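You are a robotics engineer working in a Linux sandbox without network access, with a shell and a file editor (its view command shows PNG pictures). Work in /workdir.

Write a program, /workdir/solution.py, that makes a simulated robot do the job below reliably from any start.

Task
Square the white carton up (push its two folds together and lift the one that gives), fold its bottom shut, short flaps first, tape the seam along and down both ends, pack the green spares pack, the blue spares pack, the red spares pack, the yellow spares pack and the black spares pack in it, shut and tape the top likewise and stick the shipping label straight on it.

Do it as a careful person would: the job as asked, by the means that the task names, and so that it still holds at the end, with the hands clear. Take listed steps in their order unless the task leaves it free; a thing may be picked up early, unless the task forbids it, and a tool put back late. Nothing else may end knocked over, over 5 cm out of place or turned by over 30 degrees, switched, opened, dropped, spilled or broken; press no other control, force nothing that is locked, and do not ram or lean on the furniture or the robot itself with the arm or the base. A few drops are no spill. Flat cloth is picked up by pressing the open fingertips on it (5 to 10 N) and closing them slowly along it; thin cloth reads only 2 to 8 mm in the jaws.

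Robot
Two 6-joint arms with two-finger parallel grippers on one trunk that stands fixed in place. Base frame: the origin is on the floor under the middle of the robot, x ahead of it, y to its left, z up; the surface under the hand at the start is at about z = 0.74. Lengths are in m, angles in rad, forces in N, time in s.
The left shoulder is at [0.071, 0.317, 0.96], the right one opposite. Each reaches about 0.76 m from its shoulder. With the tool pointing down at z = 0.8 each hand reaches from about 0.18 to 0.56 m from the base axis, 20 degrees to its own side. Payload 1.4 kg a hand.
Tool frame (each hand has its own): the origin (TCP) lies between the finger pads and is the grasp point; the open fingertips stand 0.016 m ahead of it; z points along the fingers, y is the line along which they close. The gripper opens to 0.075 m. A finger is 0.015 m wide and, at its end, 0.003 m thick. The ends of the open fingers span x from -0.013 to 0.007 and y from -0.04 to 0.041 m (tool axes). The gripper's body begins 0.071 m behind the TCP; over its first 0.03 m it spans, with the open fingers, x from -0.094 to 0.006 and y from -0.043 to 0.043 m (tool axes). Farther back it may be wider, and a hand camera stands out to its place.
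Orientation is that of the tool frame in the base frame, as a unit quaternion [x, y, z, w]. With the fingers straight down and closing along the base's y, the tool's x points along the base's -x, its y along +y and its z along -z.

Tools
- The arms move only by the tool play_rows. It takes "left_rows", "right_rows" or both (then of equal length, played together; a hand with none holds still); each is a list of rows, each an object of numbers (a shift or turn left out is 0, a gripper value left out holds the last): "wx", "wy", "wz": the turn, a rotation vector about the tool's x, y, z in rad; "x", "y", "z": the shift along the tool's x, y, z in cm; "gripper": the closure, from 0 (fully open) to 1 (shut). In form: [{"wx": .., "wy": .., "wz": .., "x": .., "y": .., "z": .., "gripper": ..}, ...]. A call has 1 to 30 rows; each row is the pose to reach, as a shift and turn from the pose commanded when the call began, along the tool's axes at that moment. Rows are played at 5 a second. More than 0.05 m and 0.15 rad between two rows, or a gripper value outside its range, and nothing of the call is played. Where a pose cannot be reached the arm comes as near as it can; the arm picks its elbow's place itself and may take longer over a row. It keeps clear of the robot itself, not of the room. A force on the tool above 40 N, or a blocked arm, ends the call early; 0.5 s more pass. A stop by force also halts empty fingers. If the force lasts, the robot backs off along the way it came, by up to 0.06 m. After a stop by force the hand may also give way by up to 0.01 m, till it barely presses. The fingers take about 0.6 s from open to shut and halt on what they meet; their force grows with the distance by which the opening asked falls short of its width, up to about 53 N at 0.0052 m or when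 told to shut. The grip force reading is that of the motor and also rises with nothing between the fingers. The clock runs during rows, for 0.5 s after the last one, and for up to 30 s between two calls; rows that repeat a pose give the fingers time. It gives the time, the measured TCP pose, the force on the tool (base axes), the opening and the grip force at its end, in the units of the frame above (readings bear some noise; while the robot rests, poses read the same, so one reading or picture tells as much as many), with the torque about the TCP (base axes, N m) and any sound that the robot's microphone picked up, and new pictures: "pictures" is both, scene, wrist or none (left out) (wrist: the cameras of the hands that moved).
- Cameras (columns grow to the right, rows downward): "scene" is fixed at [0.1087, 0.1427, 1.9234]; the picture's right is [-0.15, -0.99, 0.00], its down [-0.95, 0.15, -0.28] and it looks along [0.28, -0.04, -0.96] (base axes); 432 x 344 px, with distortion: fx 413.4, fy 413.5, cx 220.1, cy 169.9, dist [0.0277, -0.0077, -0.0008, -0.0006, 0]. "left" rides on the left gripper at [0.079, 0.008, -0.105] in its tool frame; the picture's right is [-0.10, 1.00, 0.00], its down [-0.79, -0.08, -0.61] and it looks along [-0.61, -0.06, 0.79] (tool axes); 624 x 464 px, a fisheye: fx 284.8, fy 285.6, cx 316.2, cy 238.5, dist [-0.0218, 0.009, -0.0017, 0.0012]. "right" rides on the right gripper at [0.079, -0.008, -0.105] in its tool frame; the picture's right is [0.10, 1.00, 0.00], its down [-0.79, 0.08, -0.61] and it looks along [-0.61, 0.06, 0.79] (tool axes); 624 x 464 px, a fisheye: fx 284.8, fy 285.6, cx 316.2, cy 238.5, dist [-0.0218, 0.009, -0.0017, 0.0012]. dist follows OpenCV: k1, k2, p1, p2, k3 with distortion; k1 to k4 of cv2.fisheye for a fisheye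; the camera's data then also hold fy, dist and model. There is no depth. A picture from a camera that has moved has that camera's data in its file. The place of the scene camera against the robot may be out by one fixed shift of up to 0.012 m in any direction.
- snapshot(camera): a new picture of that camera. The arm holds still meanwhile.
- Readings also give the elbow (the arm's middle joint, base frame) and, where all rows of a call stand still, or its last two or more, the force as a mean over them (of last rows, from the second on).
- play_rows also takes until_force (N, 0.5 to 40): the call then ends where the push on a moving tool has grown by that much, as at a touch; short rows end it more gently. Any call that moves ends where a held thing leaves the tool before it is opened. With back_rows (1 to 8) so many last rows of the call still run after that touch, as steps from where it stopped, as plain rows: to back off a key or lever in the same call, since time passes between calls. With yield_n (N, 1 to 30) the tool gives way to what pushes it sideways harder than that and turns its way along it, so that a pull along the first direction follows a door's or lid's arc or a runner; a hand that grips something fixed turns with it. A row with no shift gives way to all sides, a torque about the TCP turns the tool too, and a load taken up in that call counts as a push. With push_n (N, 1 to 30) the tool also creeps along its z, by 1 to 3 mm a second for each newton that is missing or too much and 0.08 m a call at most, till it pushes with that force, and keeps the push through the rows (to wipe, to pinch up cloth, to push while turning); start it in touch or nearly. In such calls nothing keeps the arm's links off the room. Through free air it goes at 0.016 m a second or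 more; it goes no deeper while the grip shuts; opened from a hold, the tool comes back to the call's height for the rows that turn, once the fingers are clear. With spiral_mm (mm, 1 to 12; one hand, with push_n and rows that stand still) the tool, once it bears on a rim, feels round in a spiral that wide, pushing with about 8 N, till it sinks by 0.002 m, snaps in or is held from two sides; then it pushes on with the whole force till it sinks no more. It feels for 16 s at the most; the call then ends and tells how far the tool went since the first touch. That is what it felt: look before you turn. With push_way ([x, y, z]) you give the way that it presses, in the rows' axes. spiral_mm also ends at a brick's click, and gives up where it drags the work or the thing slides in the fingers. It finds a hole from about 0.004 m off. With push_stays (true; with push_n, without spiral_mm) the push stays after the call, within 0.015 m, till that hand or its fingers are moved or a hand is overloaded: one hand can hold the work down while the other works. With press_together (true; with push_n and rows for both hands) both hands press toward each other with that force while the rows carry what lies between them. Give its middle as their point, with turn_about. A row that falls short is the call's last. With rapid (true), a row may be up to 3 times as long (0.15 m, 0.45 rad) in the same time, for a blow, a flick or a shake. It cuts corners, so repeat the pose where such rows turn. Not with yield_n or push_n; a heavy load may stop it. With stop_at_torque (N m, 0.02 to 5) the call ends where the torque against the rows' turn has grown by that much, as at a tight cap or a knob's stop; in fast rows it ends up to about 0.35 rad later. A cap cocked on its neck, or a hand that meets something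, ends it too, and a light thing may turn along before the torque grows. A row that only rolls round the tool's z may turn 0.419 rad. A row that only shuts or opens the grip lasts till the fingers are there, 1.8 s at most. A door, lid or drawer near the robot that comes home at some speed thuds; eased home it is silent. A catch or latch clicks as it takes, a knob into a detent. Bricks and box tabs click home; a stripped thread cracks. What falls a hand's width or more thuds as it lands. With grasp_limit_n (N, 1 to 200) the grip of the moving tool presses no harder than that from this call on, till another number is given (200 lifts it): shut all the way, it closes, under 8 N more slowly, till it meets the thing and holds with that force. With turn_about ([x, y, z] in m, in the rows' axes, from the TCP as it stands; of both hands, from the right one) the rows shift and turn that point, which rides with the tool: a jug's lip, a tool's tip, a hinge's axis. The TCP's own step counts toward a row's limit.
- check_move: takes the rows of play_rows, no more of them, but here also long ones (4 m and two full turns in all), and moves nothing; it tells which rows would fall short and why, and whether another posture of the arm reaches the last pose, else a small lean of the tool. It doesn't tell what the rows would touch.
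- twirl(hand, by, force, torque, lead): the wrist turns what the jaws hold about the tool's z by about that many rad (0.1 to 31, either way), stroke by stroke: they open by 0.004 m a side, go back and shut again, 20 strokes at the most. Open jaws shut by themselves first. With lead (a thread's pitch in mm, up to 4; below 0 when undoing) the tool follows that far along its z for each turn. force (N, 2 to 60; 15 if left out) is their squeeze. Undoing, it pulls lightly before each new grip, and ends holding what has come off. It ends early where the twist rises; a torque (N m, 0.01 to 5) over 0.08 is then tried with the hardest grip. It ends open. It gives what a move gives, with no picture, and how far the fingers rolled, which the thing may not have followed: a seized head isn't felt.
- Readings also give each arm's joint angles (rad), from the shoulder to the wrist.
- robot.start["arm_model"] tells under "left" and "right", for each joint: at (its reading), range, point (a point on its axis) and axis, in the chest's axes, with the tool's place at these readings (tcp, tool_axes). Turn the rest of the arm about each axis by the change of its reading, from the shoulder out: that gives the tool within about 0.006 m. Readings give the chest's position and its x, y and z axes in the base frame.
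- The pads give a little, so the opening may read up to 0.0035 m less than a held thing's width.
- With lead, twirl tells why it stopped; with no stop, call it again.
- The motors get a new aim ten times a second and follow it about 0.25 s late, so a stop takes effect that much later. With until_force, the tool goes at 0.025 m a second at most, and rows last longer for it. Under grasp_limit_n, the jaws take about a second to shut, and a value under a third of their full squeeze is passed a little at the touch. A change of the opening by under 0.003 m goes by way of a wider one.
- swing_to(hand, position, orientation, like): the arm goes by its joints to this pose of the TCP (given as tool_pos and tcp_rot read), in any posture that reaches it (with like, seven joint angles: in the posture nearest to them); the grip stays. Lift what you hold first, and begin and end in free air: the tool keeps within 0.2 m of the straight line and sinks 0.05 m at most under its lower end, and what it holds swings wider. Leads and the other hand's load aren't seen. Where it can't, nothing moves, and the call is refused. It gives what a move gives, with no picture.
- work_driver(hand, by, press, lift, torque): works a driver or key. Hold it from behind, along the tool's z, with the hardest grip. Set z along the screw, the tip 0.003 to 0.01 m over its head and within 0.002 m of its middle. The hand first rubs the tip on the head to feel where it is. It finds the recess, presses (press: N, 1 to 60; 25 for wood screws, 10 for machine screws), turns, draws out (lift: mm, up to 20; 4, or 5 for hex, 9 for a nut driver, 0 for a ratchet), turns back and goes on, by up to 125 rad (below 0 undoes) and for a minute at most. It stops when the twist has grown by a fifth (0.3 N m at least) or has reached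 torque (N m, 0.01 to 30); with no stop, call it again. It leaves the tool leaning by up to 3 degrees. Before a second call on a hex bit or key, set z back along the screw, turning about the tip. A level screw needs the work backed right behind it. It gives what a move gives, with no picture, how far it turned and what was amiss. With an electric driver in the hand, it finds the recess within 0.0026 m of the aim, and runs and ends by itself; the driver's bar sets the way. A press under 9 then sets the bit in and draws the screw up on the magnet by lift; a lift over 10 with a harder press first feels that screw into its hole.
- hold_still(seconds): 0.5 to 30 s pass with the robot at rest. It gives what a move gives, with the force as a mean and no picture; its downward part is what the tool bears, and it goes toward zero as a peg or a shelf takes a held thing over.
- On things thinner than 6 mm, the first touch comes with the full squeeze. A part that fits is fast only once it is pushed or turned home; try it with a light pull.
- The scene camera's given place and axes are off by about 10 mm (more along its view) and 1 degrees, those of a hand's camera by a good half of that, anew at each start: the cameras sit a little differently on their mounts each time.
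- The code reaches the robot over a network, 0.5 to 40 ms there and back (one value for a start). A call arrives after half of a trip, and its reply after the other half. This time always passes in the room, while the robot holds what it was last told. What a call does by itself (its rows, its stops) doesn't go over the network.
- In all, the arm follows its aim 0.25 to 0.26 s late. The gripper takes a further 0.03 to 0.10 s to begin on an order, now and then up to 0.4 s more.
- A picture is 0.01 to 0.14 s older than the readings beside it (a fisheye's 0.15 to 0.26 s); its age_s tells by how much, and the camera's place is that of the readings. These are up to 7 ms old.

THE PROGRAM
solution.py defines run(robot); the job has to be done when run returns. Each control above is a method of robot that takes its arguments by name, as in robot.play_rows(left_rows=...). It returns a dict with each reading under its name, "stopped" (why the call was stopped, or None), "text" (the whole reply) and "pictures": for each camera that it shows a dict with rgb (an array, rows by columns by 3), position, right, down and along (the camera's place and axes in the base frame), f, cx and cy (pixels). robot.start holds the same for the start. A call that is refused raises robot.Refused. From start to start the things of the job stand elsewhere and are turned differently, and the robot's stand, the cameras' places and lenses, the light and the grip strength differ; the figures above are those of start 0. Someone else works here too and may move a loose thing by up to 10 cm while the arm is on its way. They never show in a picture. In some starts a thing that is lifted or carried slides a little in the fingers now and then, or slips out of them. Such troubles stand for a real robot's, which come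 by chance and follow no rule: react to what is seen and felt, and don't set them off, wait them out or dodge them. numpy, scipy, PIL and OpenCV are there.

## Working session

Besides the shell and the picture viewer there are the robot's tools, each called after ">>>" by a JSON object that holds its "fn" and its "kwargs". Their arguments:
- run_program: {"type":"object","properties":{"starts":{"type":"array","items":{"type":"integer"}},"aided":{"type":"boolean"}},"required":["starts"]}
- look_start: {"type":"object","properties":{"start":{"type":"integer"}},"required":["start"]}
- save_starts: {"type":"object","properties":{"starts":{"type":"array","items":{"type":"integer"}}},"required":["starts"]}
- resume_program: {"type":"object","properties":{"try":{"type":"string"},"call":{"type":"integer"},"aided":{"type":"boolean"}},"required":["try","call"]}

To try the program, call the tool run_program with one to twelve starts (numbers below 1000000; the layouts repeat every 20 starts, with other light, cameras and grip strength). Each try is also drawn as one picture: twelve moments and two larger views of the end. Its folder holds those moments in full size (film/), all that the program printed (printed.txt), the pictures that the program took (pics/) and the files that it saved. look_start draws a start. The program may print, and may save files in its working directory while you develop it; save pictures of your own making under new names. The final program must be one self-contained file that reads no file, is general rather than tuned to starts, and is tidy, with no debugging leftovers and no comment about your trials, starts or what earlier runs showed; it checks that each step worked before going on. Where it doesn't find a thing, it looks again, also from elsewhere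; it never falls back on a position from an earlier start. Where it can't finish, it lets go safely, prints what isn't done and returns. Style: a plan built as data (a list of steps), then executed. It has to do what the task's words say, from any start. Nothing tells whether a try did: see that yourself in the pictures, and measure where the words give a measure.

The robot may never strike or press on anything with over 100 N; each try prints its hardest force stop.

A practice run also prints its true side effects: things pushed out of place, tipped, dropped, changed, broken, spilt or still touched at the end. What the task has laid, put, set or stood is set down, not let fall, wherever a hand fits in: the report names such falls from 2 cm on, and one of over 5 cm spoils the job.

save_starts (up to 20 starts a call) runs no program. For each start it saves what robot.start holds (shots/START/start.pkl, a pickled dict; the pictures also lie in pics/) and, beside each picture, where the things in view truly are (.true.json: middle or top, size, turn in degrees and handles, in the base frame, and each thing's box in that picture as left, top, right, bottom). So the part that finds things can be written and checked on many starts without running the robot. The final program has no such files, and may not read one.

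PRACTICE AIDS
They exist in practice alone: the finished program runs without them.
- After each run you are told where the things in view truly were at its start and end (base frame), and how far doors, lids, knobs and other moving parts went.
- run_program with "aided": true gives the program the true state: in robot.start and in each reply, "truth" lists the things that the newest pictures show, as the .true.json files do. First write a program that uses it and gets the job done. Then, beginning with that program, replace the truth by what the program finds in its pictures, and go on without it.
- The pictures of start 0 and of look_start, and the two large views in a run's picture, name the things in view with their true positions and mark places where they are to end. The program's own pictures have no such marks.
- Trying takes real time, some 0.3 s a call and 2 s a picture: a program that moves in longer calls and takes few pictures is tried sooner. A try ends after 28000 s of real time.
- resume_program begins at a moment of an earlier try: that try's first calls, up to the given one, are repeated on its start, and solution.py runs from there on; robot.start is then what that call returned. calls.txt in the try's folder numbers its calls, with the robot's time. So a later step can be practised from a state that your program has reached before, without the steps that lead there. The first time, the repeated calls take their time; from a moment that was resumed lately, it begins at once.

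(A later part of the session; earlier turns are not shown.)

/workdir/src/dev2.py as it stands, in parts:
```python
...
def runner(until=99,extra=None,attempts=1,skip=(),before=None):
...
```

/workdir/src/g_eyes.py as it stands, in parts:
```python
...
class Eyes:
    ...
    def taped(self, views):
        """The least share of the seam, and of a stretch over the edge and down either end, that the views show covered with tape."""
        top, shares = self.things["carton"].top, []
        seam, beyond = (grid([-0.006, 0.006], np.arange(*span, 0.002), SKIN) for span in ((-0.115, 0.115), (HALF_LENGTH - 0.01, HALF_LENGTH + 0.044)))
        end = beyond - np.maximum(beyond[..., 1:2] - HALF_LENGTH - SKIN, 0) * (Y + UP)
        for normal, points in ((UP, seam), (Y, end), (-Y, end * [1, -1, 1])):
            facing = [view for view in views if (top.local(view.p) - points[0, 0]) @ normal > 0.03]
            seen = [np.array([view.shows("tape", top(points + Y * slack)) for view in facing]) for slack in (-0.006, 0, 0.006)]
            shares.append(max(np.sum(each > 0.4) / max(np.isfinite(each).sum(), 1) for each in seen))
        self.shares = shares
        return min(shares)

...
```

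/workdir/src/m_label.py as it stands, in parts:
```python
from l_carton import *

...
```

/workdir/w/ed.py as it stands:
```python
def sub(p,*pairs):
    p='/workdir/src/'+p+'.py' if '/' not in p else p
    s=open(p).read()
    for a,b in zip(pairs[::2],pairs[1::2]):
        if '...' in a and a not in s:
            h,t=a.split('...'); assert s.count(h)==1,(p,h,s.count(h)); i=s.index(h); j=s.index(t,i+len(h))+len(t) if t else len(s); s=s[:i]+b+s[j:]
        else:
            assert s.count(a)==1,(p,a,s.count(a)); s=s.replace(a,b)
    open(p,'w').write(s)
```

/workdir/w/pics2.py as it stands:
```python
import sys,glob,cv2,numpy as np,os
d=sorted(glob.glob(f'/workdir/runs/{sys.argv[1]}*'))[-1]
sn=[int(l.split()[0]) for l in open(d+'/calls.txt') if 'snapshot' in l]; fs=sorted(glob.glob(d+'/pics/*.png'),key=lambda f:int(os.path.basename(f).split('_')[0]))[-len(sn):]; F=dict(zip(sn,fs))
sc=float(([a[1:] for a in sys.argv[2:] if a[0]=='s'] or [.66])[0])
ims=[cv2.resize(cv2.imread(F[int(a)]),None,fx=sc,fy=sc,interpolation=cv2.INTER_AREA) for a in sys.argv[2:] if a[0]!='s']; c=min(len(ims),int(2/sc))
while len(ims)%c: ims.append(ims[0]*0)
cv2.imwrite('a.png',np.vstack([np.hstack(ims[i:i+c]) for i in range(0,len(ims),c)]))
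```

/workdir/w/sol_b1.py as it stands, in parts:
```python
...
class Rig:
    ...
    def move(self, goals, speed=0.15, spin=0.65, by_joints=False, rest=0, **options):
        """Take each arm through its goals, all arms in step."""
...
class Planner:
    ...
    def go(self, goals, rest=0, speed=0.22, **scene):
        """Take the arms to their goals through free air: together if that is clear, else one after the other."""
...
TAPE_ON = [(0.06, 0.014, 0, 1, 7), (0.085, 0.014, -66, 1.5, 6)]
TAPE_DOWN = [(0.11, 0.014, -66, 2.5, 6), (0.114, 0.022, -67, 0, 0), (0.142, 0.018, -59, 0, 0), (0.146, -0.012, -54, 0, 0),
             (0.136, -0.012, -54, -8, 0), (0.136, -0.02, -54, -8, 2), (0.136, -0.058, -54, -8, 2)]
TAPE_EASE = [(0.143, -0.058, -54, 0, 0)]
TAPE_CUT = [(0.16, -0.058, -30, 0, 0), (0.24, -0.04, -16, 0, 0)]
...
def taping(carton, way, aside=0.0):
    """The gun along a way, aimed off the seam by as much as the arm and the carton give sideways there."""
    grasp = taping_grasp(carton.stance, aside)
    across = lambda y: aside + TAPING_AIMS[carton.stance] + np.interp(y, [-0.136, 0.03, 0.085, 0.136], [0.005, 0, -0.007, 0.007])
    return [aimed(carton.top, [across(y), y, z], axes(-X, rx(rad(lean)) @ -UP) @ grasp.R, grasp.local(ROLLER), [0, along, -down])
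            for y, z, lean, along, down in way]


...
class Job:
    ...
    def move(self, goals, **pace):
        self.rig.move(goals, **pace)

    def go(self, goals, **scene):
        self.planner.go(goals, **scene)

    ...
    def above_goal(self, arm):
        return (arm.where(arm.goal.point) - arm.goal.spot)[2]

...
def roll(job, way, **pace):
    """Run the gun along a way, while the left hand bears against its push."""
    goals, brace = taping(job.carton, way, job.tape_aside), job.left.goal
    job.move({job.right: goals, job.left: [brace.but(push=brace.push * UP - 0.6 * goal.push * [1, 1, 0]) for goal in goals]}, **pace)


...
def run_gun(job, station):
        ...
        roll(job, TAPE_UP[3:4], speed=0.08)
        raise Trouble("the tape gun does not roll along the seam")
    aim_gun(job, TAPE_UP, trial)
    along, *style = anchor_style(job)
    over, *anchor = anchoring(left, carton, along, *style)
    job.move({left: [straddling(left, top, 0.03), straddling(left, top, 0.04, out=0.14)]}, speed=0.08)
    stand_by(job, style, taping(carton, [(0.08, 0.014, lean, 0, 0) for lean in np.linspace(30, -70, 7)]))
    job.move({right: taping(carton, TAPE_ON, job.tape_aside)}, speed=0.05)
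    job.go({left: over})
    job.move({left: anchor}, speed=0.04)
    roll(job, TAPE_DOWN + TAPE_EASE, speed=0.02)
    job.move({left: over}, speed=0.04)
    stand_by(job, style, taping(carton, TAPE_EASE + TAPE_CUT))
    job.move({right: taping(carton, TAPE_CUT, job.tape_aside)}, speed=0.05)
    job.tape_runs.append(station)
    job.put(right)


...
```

```bash
cd /workdir/w; cat > e1.py <<'E'
from ed import *
sub('g_eyes','''        self.shares = shares
''','')
sub('h_poses','''(0.146, -0.012, -54, 0, 0),
             (0.136, -0.012, -54, -8, 0), (0.136, -0.02, -54, -8, 2)''','''(0.146, -0.009, -54, 0, 0),
             (0.136, -0.009, -54, -8, 0), (0.136, -0.02, -54, -8, 2)''')
sub('l_carton','''    job.go({left: over})
    job.move({left: anchor}, speed=0.04)
    roll(job, TAPE_DOWN + TAPE_EASE, speed=0.02)
''','''    as_felt = np.array([0, np.clip(1.3 * job.above_goal(right), -0.005, 0.015), 0, 0, 0])
    job.go({left: over})
    job.move({left: anchor}, speed=0.04)
    roll(job, as_felt + (TAPE_DOWN + TAPE_EASE), speed=0.02)
''','''taping(carton, TAPE_CUT, job.tape_aside)''','''taping(carton, as_felt + TAPE_CUT, job.tape_aside)''')
E
python e1.py; for s in 136 137; do echo $s; grep -v "play_rows$\|hold_still$\|snapshot$" ../runs/116_start$s/calls.txt | cut -c1-110; done; grep -n "snapshot" ../runs/116_start137/calls.txt | awk '{printf "%s(%d) ",$1,$2}' | sed 's/[0-9]*://g' | cut -c700-1500; echo;  grep -n "snapshot" ../runs/116_start136/calls.txt | awk '{printf "%s(%d) ",$1,$2}' | sed 's/[0-9]*://g' | cut -c100-900
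```

```text
136
1 0.8 s swing_to
2 1.5 s swing_to
200 366.6 s swing_to
201 367.3 s swing_to
223 402.8 s swing_to
224 403.6 s swing_to
137
1 0.8 s swing_to
2 1.5 s swing_to
148 246.3 s swing_to
149 247.1 s swing_to
184 317.1 s swing_to
185 318.3 s swing_to
344 638.3 s swing_to
345 639.1 s swing_to
362 673.4 s swing_to
363 674.1 s swing_to
378 699.5 s swing_to
379 700.2 s swing_to
396 733.4 s swing_to
397 734.1 s swing_to
60) 412(766) 419(777) 428(800) 435(811) 445(837) 448(841) 453(853) 463(867) 470(878) 479(901) 486(911) 496(935) 506(950) 513(961) 522(983) 523(983) 531(999) 532(999) 536(1007) 537(1007) 544(1035) 545(1035) 548(1039) 549(1039) 577(1088) 581(1096) 588(1108) 594(1123) 614(1183) 615(1184) 618(1187) 619(1187) 625(1197) 626(1197) 632(1211) 641(1241) 653(1265) 654(1265) 662(1291) 663(1291) 668(1300) 677(1312) 

63) 55(65) 60(75) 63(78) 67(85) 70(88) 74(100) 78(124) 89(147) 99(164) 105(181) 108(183) 113(196) 116(201) 127(223) 132(234) 135(237) 140(247) 143(250) 148(260) 151(266) 162(287) 167(297) 171(306) 172(306) 175(313) 176(313) 189(346) 190(346) 193(353) 194(353) 208(380) 209(380) 212(383) 213(383) 216(391) 217(391) 236(438) 237(438) 240(444) 241(444) 247(455) 248(455) 251(463) 252(463) 260(478) 261(478) 266(492) 267(492) 274(520) 275(520) 278(524) 279(525) 306(573) 309(577) 316(588) 322(603) 342(669) 343(669) 346(674) 347(674) 353(685) 354(685) 357(689) 358(690) 364(700) 365(700) 371(713) 378(724) 388(748) 395(759) 405(785) 412(796) 422(820) 429(831) 439(855) 446(876) 449(881) 456(892) 465(913) 466(913) 474(929) 475(929) 479(937) 480(937) 487(965) 488(965) 491(969) 492(969) 520(1018) 523(1023)
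```

```bash
cd /workdir/runs; grep -E "^#(11[4-9]|120|12[0-9]) " 115_start115/trace.txt | cut -c1-170; for d in 115_* 105_*; do grep -B1 "square_up:9[0-9] R" $d/trace.txt | grep squeeze | head -1 | cut -c1-110; done; sed -n 32,94p ../src/h_poses.py; grep -n "BACK\b\|LIFT_FOLD\|\"square\"" ../src/i_layout.py | cut -c1-260
```

```text
#116 t=224 back_up:22 L e[ 0  2 -3] F[-3 -1 11] w0.0 m0.25 R e[ 0  0 -1] F[-3 -3  2] w45.5 m0.87  
#117 t=225 back_up:26 L e[-1  0  0] F[4 4 5] w0.0 m0.25  
#118 t=226 square_up:88 R e[0 0 0] F[-3 -2  2] w21.5 m0.87  
#119 t=230 squeeze:33 L e[ 3 12 -8] F[-4  4  0] w0.0 m0.13 R e[ 2 -3 -1] F[ -4 -12   4] w24.3 m0.69  
#120 t=235 squeeze:33 L e[0 0 0] F[-3  2  2] w0.0 m0.64 R e[0 0 0] F[ 3 -7  3] w24.0 m0.82  stopped in row 23 (left hand): the force on the tool passed its limit at 40 N 
#123 t=238 let_go:130 L e[ 0 -2  2] F[-4  0  4] w8.0 m0.64 R e[ 0 -2 -1] F[ 1 -1  0] w32.5 m0.82  
#124 t=241 let_go:131 L e[-1  0  0] F[ 1  0 -2] w8.0 m0.28 R e[ 1 -1 -1] F[ 0  0 -2] w32.5 m0.45  
#125 t=243 rest:36 L e[ 0 -3 -2] F[2 0 2] w8.0 m0.15 R e[0 3 0] F[2 1 2] w32.5 m0.17  
#127 t=249 find_tube:14 L e[-2 -1 -2] F[0 0 2] w8.0 m0.49 R e[-3  1 -2] F[0 0 2] w32.5 m0.26  
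#146 t=278 squeeze:33 L e[ 3 -1 -1] F[-3  1  0] w0.0 m0.67 R e[0 2 0] F[-6 -3  0] w21.3 m0.64  
#130 t=230 squeeze:33 L e[ 0  0 -3] F[-2  1  0] w0.0 m0.67 R e[0 4 1] F[ 0 -1  0] w20.9 m0.72  
#150 t=271 squeeze:33 L e[ 0 -1 -1] F[-3  1  0] w0.0 m0.70 R e[0 2 1] F[-4 -3  1] w21.1 m0.73  
#158 t=257 squeeze:33 L e[ 1  0 -2] F[-4  1  0] w0.0 m0.70 R e[2 2 1] F[-5 -3  1] w20.9 m0.68  
#164 t=281 squeeze:33 L e[-1 -2 -2] F[0 1 1] w0.0 m0.68 R e[2 2 0] F[-6 -2  1] w21.1 m0.61  
#148 t=269 squeeze:33 L e[-1 -1 -1] F[0 1 0] w0.0 m0.68 R e[1 2 1] F[-3 -3  0] w21.1 m0.64  
#160 t=296 squeeze:33 L e[-1  0 -2] F[1 1 0] w0.0 m0.69 R e[2 3 1] F[-5 -2  0] w20.6 m0.70  
#165 t=288 squeeze:33 L e[ 1 -1  0] F[1 1 0] w0.0 m0.67 R e[1 3 0] F[-4 -2  0] w20.9 m0.65  
#147 t=264 squeeze:33 L e[-1 -1 -2] F[-4  1  0] w0.0 m0.66 R e[0 3 0] F[-5 -2  1] w21.0 m0.68  
#204 t=388 squeeze:33 L e[-1  0 -2] F[ 0  2 -1] w0.0 m0.63 R e[1 3 2] F[ 2 -3  3] w20.8 m0.65  
#149 t=284 squeeze:33 L e[ 1 -2  1] F[0 2 1] w0.0 m0.69 R e[0 2 0] F[-4 -2 -1] w20.9 m0.73  
#159 t=307 squeeze:33 L e[ 0 -1  0] F[0 1 1] w0.0 m0.70 R e[1 4 1] F[-5 -1  2] w21.2 m0.68  
#140 t=247 squeeze:33 L e[ 0 -2  1] F[1 1 2] w0.0 m0.68 R e[ 0  2 -1] F[-6 -2  1] w20.6 m0.63  
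#167 t=307 squeeze:33 L e[ 1 -1 -1] F[-5  1  0] w0.0 m0.68 R e[0 4 1] F[-2 -2  1] w21.2 m0.62  
#148 t=271 squeeze:33 L e[-1 -1 -2] F[-5  1  0] w0.0 m0.68 R e[1 3 0] F[ 1 -2  1] w21.1 m0.64  
#163 t=314 squeeze:33 L e[ 0  0 -1] F[-4  1  0] w0.0 m0.69 R e[0 4 0] F[-1 -1  0] w21.1 m0.70  
#179 t=343 squeeze:33 L e[ 0 -1  0] F[-1  1  0] w0.0 m0.67 R e[ 0  1 -1] F[-4 -2  1] w20.7 m0.65  
#149 t=279 squeeze:33 L e[-1  0 -1] F[-2  1  0] w0.0 m0.67 R e[0 3 0] F[ 2 -1  2] w21.0 m0.68  
#137 t=282 squeeze:33 L e[ 1 -1 -1] F[-4  0  0] w0.0 m0.67 R e[-1  1 -1] F[-6 -2  1] w20.4 m0.64  
def aimed(frame, spot, R, point=TIP, push=(0, 0, 0), grip=None):
    return Goal(frame(spot), frame.R @ R, point, frame.R @ push, grip)


def inward(arm, pitch, lean, camera):
    """Tool axes: the fingers pitched forward from straight up, then leaned toward the other arm, the camera inside (1) or outside (-1)."""
    way, across = ry(rad(pitch))[:, 2], -Y * arm.side
    c, s = np.cos(rad(lean)), np.sin(rad(lean))
    return axes(way * c + across * s, camera * (across * c - way * s))


def outward(arm, spot, tilt, lean=0, roll=0):
    """Tool axes: the fingers down, tilted away from the shoulder, leaned sideways and rolled."""
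    x, y, _ = spot - arm_base(arm.hand)
    return rz(np.arctan2(y, x)) @ ry(-rad(tilt)) @ rx(rad(lean)) @ DOWN @ rz(rad(roll))


def holding(frame, grasp, up=0.0, grip=None):
    """A grasp on a thing in a frame, drawn out upward in the plane between the fingers."""
    R = frame.R @ grasp.R
    return Goal(frame(grasp.p) + unit(UP - R[:, 1] * R[2, 1]) * up, R, grip=grip)


def pack_grasps(pack, tilts=(0, 8, -8, 15, -15, 22, -22)):
    """Grasps by a pack's top, the more central and upright ones first."""
    length, _, height = pack.size
    ways = sorted(product((0, 0.2, -0.2, 0.36, -0.36), tilts, (0, np.pi)), key=lambda way: abs(way[0]) + abs(way[1]) / 60)
    return [Frame([share * length, 0, height - 0.003], rz(turn) @ ry(rad(tilt)) @ DOWN) for share, tilt, turn in ways]


def gun_grasps(lie="side"):
    """Grasps from above by the tape gun's handle, or by its roll if that stands on edge."""
    spot = GUN_LIES[lie]([0.03, 0, ROLL[2]]) if "side" in lie else GUN_LIES[lie](ROLL) + UP * 0.035
    return [Frame(spot, ry(-rad(tilt)) @ rz(turn) @ DOWN) for tilts in ((0, 15, 30), (-15, -30)) for turn in (0, np.pi) for tilt in tilts]


def stowing(carton, pack, berth, grasp):
    """From over the open flaps down to a pack's berth, where those by the far wall lean a little toward the robot."""
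    x, y, z, lean = berth
    low = FLOOR + z + pack.width / 2 * np.sin(rad(lean))
    return [holding(carton.frame.then([x, y, height], ry(-rad(angle)) @ rz(-np.pi / 2)), grasp)
            for height, angle in ((0.22, 14), (0.13, lean), (0.07, lean), (low, lean))]


def beside_fold(side, lean, slew, tilt):
    """Tool axes: the fingers down, leaned toward the carton, slewed, and tilted away from the robot."""
    return rz(side * rad(slew)) @ rx(-side * rad(lean)) @ ry(-rad(tilt)) @ DOWN


def backing(frame, slant, out=0.0, up=0.0, style=(0, 0), **more):
    """The lower edge of the left fingertips against the fold that stays on the table."""
    return aimed(frame, [0, 0.124 + out, up], beside_fold(1, np.interp(slant, [40, 95], [35, 48]), *style), TIP + Y * 0.003, **more)


def lifted_fold(slant):
    return np.array([0, -0.12 - 0.17 * np.cos(rad(slant)), 0.004 + 0.17 * np.sin(rad(slant))])


def prying(frame, slant, out=0.0, up=0.0, style=(0, 0), **more):
    """The back of a right finger against the fold that gives; not leaned at first, so that it bears on the upper layer."""
    lean = np.interp(slant, [8, 65], [0, 20])
    return aimed(frame, lifted_fold(slant) + [-0.005, -out, up], beside_fold(-1, lean, *style), [0.005, 0.0045, 0.009 - lean / 5000], **more)

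52:BACK = Knack("left", "back the carton", lambda arm, carton, *style: [backing(carton.frame, *key, style) for key in ((0, 0.01, 0.05), (0, 0.01, 0), (65, 0, 0))],
56:LIFT_FOLD = Knack("right", "lift the fold", lambda arm, carton, *style: [bending(carton.frame, *key, style) for key in ((20, 0.03, 0.03), (20, 0, 0), (65, 0, 0))],
78:    "square": ("tube", SQUARE + clamp_knacks(TURN_FROM), ((0.42, 0.4, 0.44, 0.38), (0.04, 0, 0.08), (0,))),
149:        needed = [balls for knack in (BACK, PRY, LIFT_FOLD) for balls in self.try_knack(knack, flat, self.fixtures())[2]]
```

```bash
cd /workdir/runs; for d in 115_* 105_* 104_*; do echo -n "${d:9} "; grep -A1 "square_up:8[0-9] R" $d/trace.txt | grep squeeze | head -1 | cut -c1-110; done; grep -E -B12 "^#116 " 115_start115/trace.txt | cut -c1-150 | grep -v misfit; cd ../w; python pics2.py 116_start136 189 190 193 194 208 209 s0.66
```

```text
115 #119 t=230 squeeze:33 L e[ 3 12 -8] F[-4  4  0] w0.0 m0.13 R e[ 2 -3 -1] F[ -4 -12   4] w24.3 m0.69  
119 #126 t=222 squeeze:33 L e[ 0 -1  0] F[-2  2  0] w0.0 m0.81 R e[-2  2  1] F[ 4 -3  1] w22.8 m0.81  
120 #146 t=262 squeeze:33 L e[ 0  1 -2] F[-1  1 -2] w0.0 m0.82 R e[0 3 0] F[ 5 -2  2] w23.0 m0.65  
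121 #154 t=250 squeeze:33 L e[ 0  1 -2] F[-2  2 -1] w0.0 m0.82 R e[1 3 1] F[ 0 -4  0] w23.0 m0.73  
124 #156 t=272 squeeze:33 L e[ 1 -1 -2] F[ 0  3 -2] w0.0 m0.80 R e[1 2 1] F[ 0 -4 -1] w22.6 m0.78  
125 #144 t=262 squeeze:33 L e[ 0 -1 -1] F[-4  1 -1] w0.0 m0.51 R e[3 1 1] F[-4 -3  0] w22.3 m0.88  
126 #156 t=286 squeeze:33 L e[ 1 -1 -1] F[-3  1  0] w0.0 m0.82 R e[-2  2 -2] F[ 2 -3  0] w22.7 m0.21  
127 #161 t=281 squeeze:33 L e[ 0 -1  0] F[-4  1 -1] w0.0 m0.69 R e[1 2 0] F[ 0 -3 -2] w23.1 m0.59  
128 #145 t=256 squeeze:33 L e[-1 -5  3] F[-2  1  0] w0.0 m0.20 R e[2 4 1] F[-7 -5  0] w20.4 m0.41  
130 #200 t=380 squeeze:33 L e[ 1 -1 -3] F[-3  2  0] w0.0 m0.61 R e[2 1 1] F[-1 -4 -1] w23.3 m0.69  
100 #145 t=276 squeeze:33 L e[ 1 -5  3] F[-2  1  2] w0.0 m0.80 R e[0 5 0] F[-2 -2  0] w22.9 m0.65  
101 #154 t=300 squeeze:33 L e[ 0 -1 -1] F[ 2  3 -3] w0.0 m0.82 R e[0 2 1] F[ 0 -3 -1] w22.8 m0.73  
102 103 #135 t=238 squeeze:33 L e[-2 -4  4] F[-2  0  2] w0.0 m0.74 R e[1 2 0] F[-1 -3  0] w21.6 m0.82  
104 #162 t=300 squeeze:33 L e[ 0  1 -1] F[-3  2  0] w0.0 m0.80 R e[0 3 1] F[ 2 -4 -1] w22.8 m0.79  
105 #144 t=264 squeeze:33 L e[ 0 -2 -1] F[-3  1  0] w0.0 m0.50 R e[2 1 1] F[-3 -5  1] w22.3 m0.89  
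106 #158 t=303 squeeze:33 L e[ 1  2 -3] F[-4  0  0] w0.0 m0.82 R e[-3  4  2] F[-1 -3 -1] w22.0 m0.20  
107 #175 t=337 squeeze:33 L e[ 1 -1 -1] F[-3  0 -2] w0.0 m0.69 R e[0 2 0] F[ 2 -3  0] w22.3 m0.60  
88 #145 t=270 squeeze:33 L e[ 1 -1 -2] F[ 1  2 -1] w0.0 m0.20 R e[ 1  2 -1] F[-7 -5  1] w22.7 m0.41  
95 #132 t=271 squeeze:33 L e[ 0 -3  2] F[-5  0  0] w0.0 m0.18 R e[-1  3  1] F[-4 -5 -1] w20.5 m0.68  
85 #144 t=268 squeeze:33 L e[ 2  5 -5] F[-4  3 -1] w0.0 m0.50 R e[1 2 2] F[-2 -6  1] w25.2 m0.88  
87 #161 t=292 squeeze:33 L e[ 1  1 -2] F[-4  2  0] w0.0 m0.71 R e[-1  4  1] F[ 0 -3  0] w21.5 m0.60  
88 #145 t=270 squeeze:33 L e[ 1 -1 -1] F[-6  0  0] w0.0 m0.18 R e[ 1  2 -2] F[-7 -4  0] w22.7 m0.39  
89 #138 t=265 squeeze:33 L e[ 0 -1 -1] F[-2  2  0] w0.0 m0.59 R e[1 3 2] F[-3 -5  2] w21.2 m0.93  
91 #169 t=301 squeeze:33 L e[ 2  2 -2] F[-1  3  0] w0.0 m0.69 R e[-3  3  0] F[ 5 -4  1] w22.2 m0.50  
92 #195 t=350 squeeze:33 L e[ 0 -3  0] F[1 2 0] w0.0 m0.51 R e[2 2 1] F[-2 -3 -2] w22.8 m0.81  
93 #155 t=277 squeeze:33 L e[ 0  2 -2] F[-1  3  0] w0.0 m0.48 R e[-2  2 -2] F[ 7 -5  0] w23.2 m0.45  
95 #120 t=232 squeeze:33 L e[ 0 -3  0] F[-5 -2  0] w0.0 m0.11 R e[1 3 1] F[-5 -5  0] w22.4 m0.65  
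97 #157 t=278 squeeze:33 L e[ 0  0 -2] F[-3  2  0] w0.0 m0.80 R e[-2  3  0] F[ 5 -4  1] w22.9 m0.48  
98 #125 t=228 squeeze:33 L e[ 1  1 -2] F[-3  2 -2] w0.0 m0.82 R e[1 1 0] F[ 0 -4 -1] w23.4 m0.78  
#112 t=221 square_up:86 L e[-1  0  1] F[0 0 2] w0.0 m0.14 R e[2 1 1] F[-4 -1  2] w45.5 m0.84  
#116 t=224 back_up:22 L e[ 0  2 -3] F[-3 -1 11] w0.0 m0.25 R e[ 0  0 -1] F[-3 -3  2] w45.5 m0.87  
```

View /workdir/w/a.png

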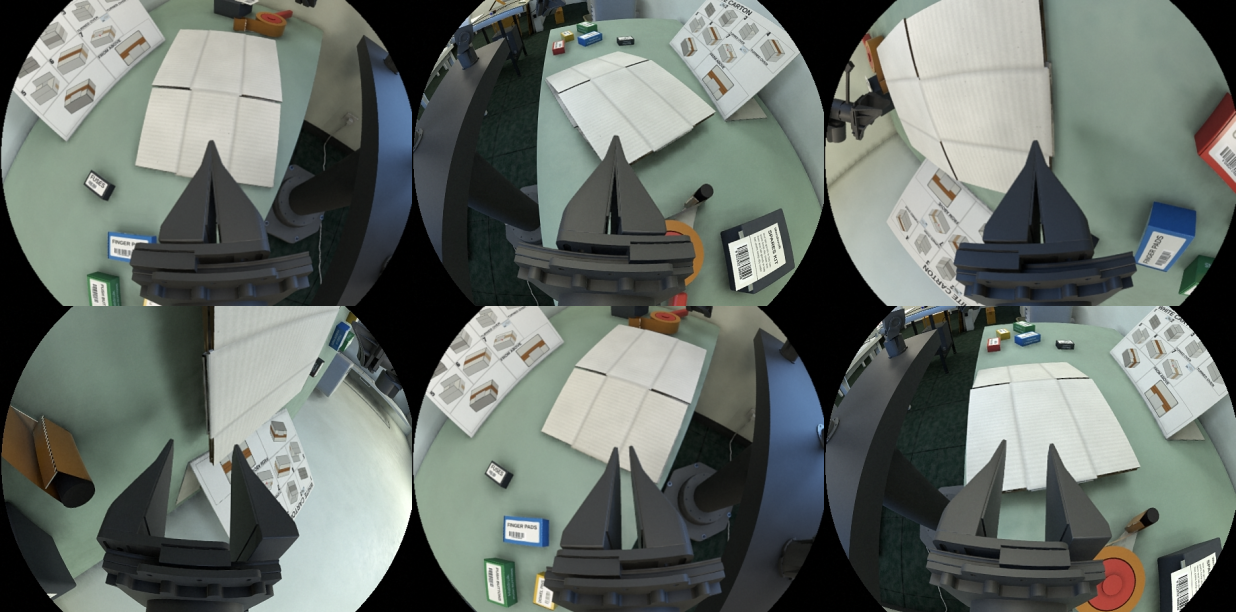

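```bash
cd /workdir/w; sed -n '138,149p;336,400p' ../runs/116_start137/calls.txt | awk '{printf "%s %s %s; ",$1,$2,substr($4,1,4)}'; python pics2.py 116_start137 $(grep snapshot ../runs/116_start137/calls.txt | awk '($1>135&&$1<149)||($1>330&&$1<405){printf "%s ",$1}') s0.5
```

```text
138 234.1 hold; 139 234.1 snap; 140 234.1 snap; 141 240.4 play; 142 241.4 hold; 143 241.4 snap; 144 241.5 snap; 145 243.7 play; 146 244.4 play; 147 245.6 play; 148 246.3 swin; 149 247.1 swin; 336 623.1 play; 337 627.9 play; 338 628.6 play; 339 629.6 hold; 340 629.6 snap; 341 634.5 play; 342 635.2 play; 343 637.6 play; 344 638.3 swin; 345 639.1 swin; 346 640.8 play; 347 645.5 play; 348 647.1 play; 349 648.1 hold; 350 648.1 snap; 351 649.6 play; 352 650.6 hold; 353 650.6 snap; 354 655.5 play; 355 657.6 play; 356 662.5 play; 357 664.4 play; 358 665.4 hold; 359 665.4 snap; 360 669.9 play; 361 672.6 play; 362 673.4 swin; 363 674.1 swin; 364 676.5 play; 365 678.9 play; 366 679.9 hold; 367 679.9 snap; 368 681.7 play; 369 683.3 play; 370 684.5 play; 371 689.1 play; 372 689.8 play; 373 690.9 hold; 374 690.9 snap; 375 695.7 play; 376 696.4 play; 377 698.7 play; 378 699.5 swin; 379 700.2 swin; 380 702.1 play; 381 706.7 play; 382 708.0 play; 383 709.0 hold; 384 709.0 snap; 385 710.6 play; 386 711.6 hold; 387 711.6 snap; 388 716.2 play; 389 717.5 play; 390 722.8 play; 391 724.5 play; 392 725.5 hold; 393 725.5 snap; 394 730.1 play; 395 732.6 play; 396 733.4 swin; 397 734.1 swin; 398 736.5 play; 399 741.3 play; 400 743.0 play; 
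```

View /workdir/w/a.png

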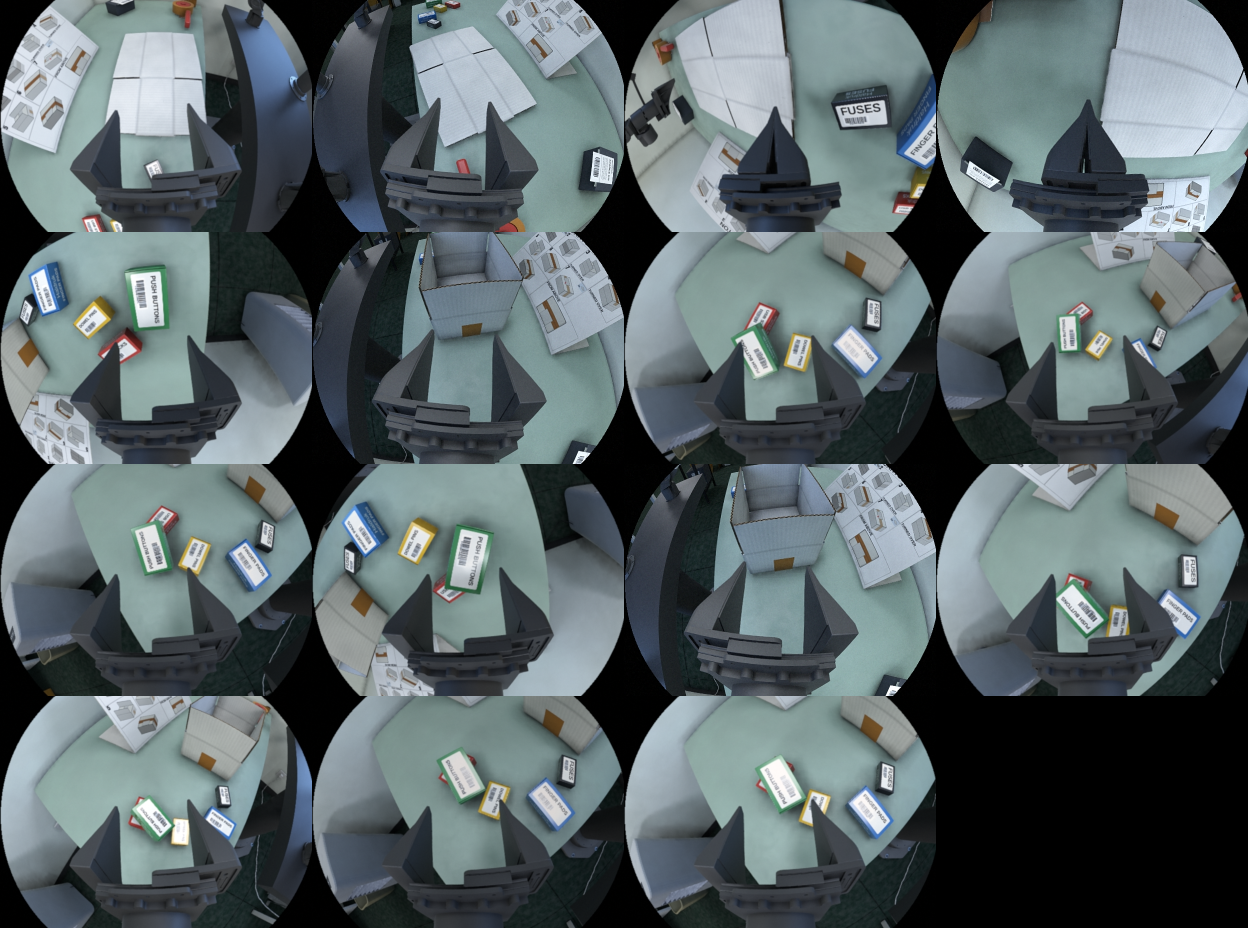

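```bash
cd /workdir/src; sed -n 108,181p d_see.py; sed -n 15,92p e_world.py; sed -n 138,156p e_world.py
```

```text
        contrast = (inner[0] - outer[0] + outer[1] - inner[1]) / 2
        slope = np.linalg.norm(across(self.log, 0.7) - across(self.log, -0.7), axis=2)
        worth = (np.minimum(inner[0], outer[1]) > 0.45) * (contrast - 0.25) * np.sqrt(slope) * (1 - 0.3 * (steps / reach) ** 2) * across(self.clear, 0)
        if outside == "table":
            worth *= ramp(np.abs(sum(across(self.green, k) - across(self.green, -k) for k in (2.5, 4, 5.5))) / 3, 0.025, 0.06)
        row, best = np.arange(len(uv)), np.argmax(worth[:, 1:-1], 1) + 1
        low, top, high = (slope[row, best + k] for k in (-1, 0, 1))
        found = (worth[row, best] > 0) & (top > 0.03)
        shift = steps[best] + np.clip(0.5 * (high - low) / np.maximum(2 * top - low - high, 1e-6), -1, 1)
        return ends[found], self.rays(uv + normal * shift[:, None])[found]


def search(views, pattern, low, high, yaws):
    """How well (0 to 1) the views show a pattern at the best place in an area, and that place."""
    pad = int(max(np.linalg.norm(points, axis=1).max() for *_, points in pattern) / CELL) + 2
    xs, ys = (a + CELL * np.arange(-pad, (b - a) / CELL + pad) for a, b in zip(low, high))
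    layers = {}
    for height in {height for _, height, _ in pattern}:
        cells, looks = grid(xs, ys, TABLE + height), {look for look, level, _ in pattern if level == height}
        sums, weight = dict.fromkeys(looks, 0.003), 0.01
        for view in views:
            sight, uv = cells - view.p, view.pixels(cells).astype(np.float32)
            worth = cv2.remap(view.clear, uv, None, cv2.INTER_NEAREST) * np.minimum(0.285 * sight[..., 2] / np.sum(sight ** 2, -1), 1) ** 2
            sums = {look: sums[look] + worth / 255 * cv2.remap(view.map(look), uv, None, cv2.INTER_LINEAR) for look in looks}
            weight = weight + worth
        layers.update({(look, height): np.float32(sums[look] / weight) for look in looks})
    best = -1, None
    for yaw in yaws:
        match = 1
        for look, height, points in pattern:
            kernel = np.zeros((2 * pad + 1,) * 2, np.float32)
            np.add.at(kernel, tuple(np.round(points @ rz(yaw).T / CELL + pad).astype(int).T[:2]), 1 / len(points))
            match = match * np.maximum(cv2.matchTemplate(layers[look, height], kernel, cv2.TM_CCORR), 0) ** (1 / len(pattern))
        i, j = np.unravel_index(np.argmax(match), match.shape)
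        if match[i, j] > best[0]:
            best = match[i, j], standing(xs[i + pad], ys[j + pad], yaw)
    return best


def fit(views, things, reaches, extra=np.zeros(0), place_cameras=lambda extra: []):
    """Shift and turn things on the table, and with them any unknowns of the cameras, till their outlines match the views.

    place_cameras applies those unknowns and gives how unlikely they are. The result is, for each thing, how many points
    of its outline match.
    """
    start = np.array([[*thing.frame.p[:2], thing.frame.yaw] for thing in things])
    levels = np.array([thing.frame.p[2] for thing in things])
    values = np.r_[start.ravel(), extra]
    for reach in reaches:
        found = [(i, k, *view.edges(thing.frame, outline, reach)) for i, view in enumerate(views) for k, thing in enumerate(things) for outline in thing.outlines]
        of_view, of_thing = (np.concatenate([np.full(len(item[3]), item[n]) for item in found]) for n in (0, 1))
        ends, rays = (np.concatenate([item[n] for item in found]) for n in (2, 3))

        def misses(values):
            x, y, yaw = values[:start.size].reshape(-1, 3)[of_thing].T[..., None]
            c, s = np.cos(yaw), np.sin(yaw)
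            sight = np.stack([x + c * ends[..., 0] - s * ends[..., 1], y + s * ends[..., 0] + c * ends[..., 1], levels[of_thing, None] + ends[..., 2]], -1)
            sight -= np.array([view.p for view in views])[of_view, None]
            normal = np.cross(sight[:, 0], sight[:, 1])
            return 290 * np.einsum("ni,nij,nj->n", normal, np.array([view.R for view in views])[of_view], rays) / np.linalg.norm(normal, axis=1)

        def residuals(values, weights):
            doubts = place_cameras(values[start.size:])
            return np.r_[weights * misses(values), doubts, ((values[:start.size].reshape(-1, 3) - start) / [0.03, 0.03, 0.3]).ravel()]

        for _ in range(4):
            weights = 0.5 / np.hypot(reach / 6, misses(values))
            r = residuals(values, weights)
            J = np.array([residuals(values + step, weights) - r for step in 1e-6 * np.eye(len(values))]).T / 1e-6
            values = values - np.linalg.solve(J.T @ J, J.T @ r)
            place_cameras(values[start.size:])
        for thing, place, level in zip(things, values[:start.size].reshape(-1, 3), levels):
            thing.frame = standing(*place, level)
    return np.bincount(of_thing, np.abs(misses(values)) < 2, len(things))


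def block(size, middle=(0, 0, 0)):
    """The eight corners of a box."""
    return (np.indices((2, 2, 2)).reshape(3, -1).T - 0.5) * size + middle


def resting(size, x=0.0, y=0.0):
    return block(size, (x, y, size[2] / 2))


def corners_of(box, margin=0.0):
    return Frame(box[:, 3], box[:, :3])(block(2 * (box[:, 4] + margin)))


def drum(middle, radius, heights, count=20):
    return np.array([middle + rz(a) @ [radius, 0, z] for a in np.arange(count) * 2 * np.pi / count for z in heights])


def grid(xs, ys, z=0.0):
    return np.stack(np.broadcast_arrays(np.asarray(xs)[:, None], ys, z), -1)


def patch(half_x, half_y, x=0.0, y=0.0, rim=1.0):
    """Points that fill a rectangle, or a band this wide along the inside of its rim."""
    points = grid(*(np.linspace(-half, half, 1 + int(half / 0.001)) for half in (half_x, half_y))).reshape(-1, 3)
    return points[(np.abs(points[:, :2]) > [half_x - rim, half_y - rim]).any(1)] + [x, y, 0]


def ring(inner, outer, middle):
    points = patch(outer, outer)
    return points[np.abs(2 * np.linalg.norm(points, axis=1) - inner - outer) <= outer - inner] + middle * [1, 1, 0]


class Thing:
    """Something that stands on the table.

    solids are the corners of the boxes that it fills; outlines are (corners, look inside, look outside) of convex parts
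    whose edges show in pictures; pattern is (look, height, points) for what shows from above, at one of its yaws (degrees).
    A thing that gets carried has a width in the jaws, and a weight that acts at its middle.
    """

    def __init__(self, solids, outlines=(), pattern=(), yaws=(), width=0.0, weight=0.0, frame=None):
        self.solids, self.outlines, self.pattern, self.yaws = solids, outlines, pattern, yaws
        self.width, self.weight, self.frame = width, weight, frame

    @property
    def centre(self):
        return np.vstack(self.solids).mean(0)

    @property
    def size(self):
        return np.ptp(np.vstack(self.solids), axis=0)

    def boxes(self):
        return [self.frame.box(np.ptp(part, axis=0), (part.max(0) + part.min(0)) / 2) for part in self.solids]

    def balls(self):
        """Balls, in its own axes, that outline it."""
        balls = []
        for part in self.solids:
            radius = np.clip(np.ptp(part, axis=0).min() / 2, 0.002, 0.016)
            steps = [np.linspace(a + radius, b - radius, 1 + int((b - a) / 0.033)) for a, b in zip(part.min(0), part.max(0))]
            balls += [[*middle, radius] for middle in product(*steps)]
        return np.array(balls)

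    def moved(self, frame):
        return Thing(self.solids, self.outlines, frame=frame)


def make_pack(colour, face="label"):
    """A spares pack with its label, its base or a side up."""
    length, width, height = size = np.take(PACKS[colour], (0, 2, 1) if face == "side" else (0, 1, 2))
    return Thing([resting(size)], [(resting(size), "not table", "table")],
                 [(colour, height, patch(length / 2, width / 2, rim=0.005)),
                  ("pale" if face == "label" else colour, height, patch(length / 2 - 0.008, width / 2 - 0.008)),
                  ("table", height / 2, patch(length / 2 + 0.025, width / 2 + 0.025, rim=0.012))], range(0, 180, 8), width, 0.7)

                  ("table", 0, patch(0.3, 0.012, 0, end + 0.014)), ("not table", 0, patch(0.3, 0.012, 0, end - 0.014))], range(-4, 5))


def overturned(name):
    """The other ways in which a thing may lie once it has fallen."""
    if name in PACKS:
        return [make_pack(name, face) for face in ("label", "side", "base")]
    return [make_gun(lie) for lie in GUN_LIES if name == "gun"]


def tipped(lie):
    """How the tape gun is leaned from one way of lying, so that it settles on its proper side, or from the other side on its back."""
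    on, angle = {"side": (lie, 0), "back": (lie, 60), "belly": (lie, -60), "other side": ("back", -18)}[lie]
    edge, upright, lying = -Y * np.sign(angle) * ROLL[2], GUN_LIES[on], GUN_LIES[lie].inverse()
    return Frame(edge, rx(rad(angle))).then(upright.p - edge, upright.R).then(lying.p, lying.R)


UNSEEN = Thing([resting((1.0, 2.0, 0.08), 0.6), resting((0.5, 2.0, 0.3), 0.8), block((2.0, 0.2, 2.0), (0.5, -0.57, 0))], frame=standing(0, 0, 0))
FLAP_WAYS = {"far": X, "near": -X, "left": Y, "right": -Y}
```

```bash
cd /workdir/w; grep -n "def standing" -A3 ../src/a_base.py; grep -n "def places_near" -A8 ../src/i_layout.py; grep -n "search(\|\.spot(" ../src/[a-n]_*.py | cut -c1-170; cat > ../solution.py <<'E'
import sys; sys.path.insert(0,'/workdir/src')
from dev2 import *
run=runner(attempts=6,until=2)
E
```

```text
94:def places_near(frame, xs, ys, yaws, lever=0.0):
95-    """A grid of places on the table, the nearest to a frame first; a turn counts as much as it moves the end of the lever."""
96-    distance = lambda place: np.hypot(*(frame.p[:2] - place[:2])) + lever * abs(wrap(rad(place[2]) - frame.yaw, 2 * np.pi))
97-    return (standing(x, y, rad(yaw)) for x, y, yaw in sorted(product(xs, ys, yaws), key=distance))
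98-
99-
100-class Layout:
101-    """Chooses where and in what style the work is done, and keeps the room for it free."""
102-
../src/b_rig.py:128:        slip = re.search(r"(\d*) \((\w+) hand\): the held thing left", why)
../src/d_see.py:120:def search(views, pattern, low, high, yaws):
../src/g_eyes.py:78:        match, frame = search(views, thing.pattern, low, high, rad(thing.yaws if yaws is None else yaws))
../src/g_eyes.py:91:            scores = {guise: self.spot(guise, views, last.p[:2] - within, last.p[:2] + within) for guise in overturned(name) or [thing]}
../src/g_eyes.py:107:                found.append((*search(views, [(look, height + level, points) for look, height, points in pattern],
../src/g_eyes.py:117:        if not self.spot(thing, [self.view(arm)], thing.frame.p[:2] - 0.015, thing.frame.p[:2] + 0.015, np.degrees(thing.frame.yaw) + np.arange(-12, 
../src/k_table.py:17:        match, frame = max((search([view], FLAT_PATTERN, (0.17, -0.25), (0.62, 0.35), rad(range(-42, 43, 6))) for view in views), key=lambda found: f
../src/k_table.py:43:        while not job.eyes.spot(found[name], views, low, high):
```

>>> {"fn": "run_program", "kwargs": {"starts": [137], "aided": true}}

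```text
start 137: the program ran to its end; ended at 114 s after 76 calls; force stops 0; side effects: none; picture: runs/118_start137/film.png
truly, at the start (base frame, m): white carton middle [0.391, 0.057, 0.742], turned -82.0 degrees; spares pack middle [0.561, 0.27, 0.76], turned 7.0 degrees; white carton inside top [0.347, 0.05, 0.828], turned -82.0 degrees; spares pack middle [0.33, 0.349, 0.756], turned 180.0 degrees; spares pack middle [0.537, 0.373, 0.753], turned 146.0 degrees; spares pack middle [0.471, 0.262, 0.755], turned 79.0 degrees; spares pack middle [0.353, 0.268, 0.752], turned 124.0 degrees; shipping label middle [0.667, -0.457, 0.815], turned -125.0 degrees; white carton back bottom flap middle [0.323, -0.125, 0.752], turned to 0.0 degrees (shut 90.0, open 0.0); white carton front bottom flap middle [0.298, 0.043, 0.742], turned to 0.0 degrees (shut 90.0, open 0.0); white carton left bottom flap middle [0.297, 0.078, 0.749], turned to 0.0 degrees (shut 90.0, open 0.0); white carton back wall middle [0.416, -0.111, 0.752], turned to 178.0 degrees (shut 90.0, open 0.0); white carton left wall middle [0.386, 0.092, 0.749], turned to 2.0 degrees (shut 90.0, open 0.0); white carton back top flap middle [0.509, -0.097, 0.752], turned to 0.0 degrees (shut 90.0, open 0.0); white carton front top flap middle [0.484, 0.071, 0.742], turned to 0.0 degrees (shut 90.0, open 0.0); white carton left top flap middle [0.475, 0.105, 0.749], turned to 0.0 degrees (shut 90.0, open 0.0)
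truly, at the end (base frame, m): spares pack middle [0.561, 0.27, 0.76], turned 7.0 degrees; white carton inside top [0.347, 0.05, 0.828], turned -82.0 degrees; spares pack middle [0.33, 0.349, 0.756], turned 180.0 degrees; spares pack middle [0.537, 0.373, 0.753], turned 146.0 degrees; spares pack middle [0.471, 0.262, 0.755], turned 79.0 degrees; spares pack middle [0.353, 0.268, 0.752], turned 124.0 degrees; shipping label middle [0.667, -0.457, 0.815], turned -125.0 degrees; label feeder middle [0.689, -0.472, 0.777], turned -125.0 degrees; red tape gun middle [0.463, -0.306, 0.769], turned 2.0 degrees; white carton left bottom flap middle [0.297, 0.078, 0.749], turned to 0.0 degrees (shut 90.0, open 0.0); white carton left wall middle [0.386, 0.092, 0.749], turned to 2.0 degrees (shut 90.0, open 0.0); white carton back top flap middle [0.509, -0.097, 0.752], turned to 0.0 degrees (shut 90.0, open 0.0); white carton right wall middle [0.421, -0.146, 0.745], turned to 2.0 degrees (shut 90.0, open 0.0); white carton front bottom flap middle [0.298, 0.043, 0.742], turned to 0.0 degrees (shut 90.0, open 0.0); white carton left top flap middle [0.475, 0.105, 0.749], turned to 0.0 degrees (shut 90.0, open 0.0); white carton back wall middle [0.416, -0.111, 0.752], turned to 178.0 degrees (shut 90.0, open 0.0)
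truly, parts that move: white carton back bottom flap turns from 90 (shut) to 0 (open) degrees: 0 at the start, 0 to 0 on the way, 0 at the end; white carton front bottom flap turns from 90 (shut) to 0 (open) degrees: 0 at the start, 0 to 0 on the way, 0 at the end; white carton left bottom flap turns from 90 (shut) to 0 (open) degrees: 0 at the start, 0 to 0 on the way, 0 at the end; white carton back wall turns from 90 (shut) to 0 (open) degrees: 178 at the start, 178 to 178 on the way, 178 at the end; white carton left wall turns from 90 (shut) to 0 (open) degrees: 2 at the start, 2 to 2 on the way, 2 at the end; white carton back top flap turns from 90 (shut) to 0 (open) degrees: 0 at the start, 0 to 0 on the way, 0 at the end; white carton front top flap turns from 90 (shut) to 0 (open) degrees: 0 at the start, 0 to 0 on the way, 0 at the end; white carton left top flap turns from 90 (shut) to 0 (open) degrees: 0 at the start, 0 to 0 on the way, 0 at the end
55 76 t 113.6 real 99
```

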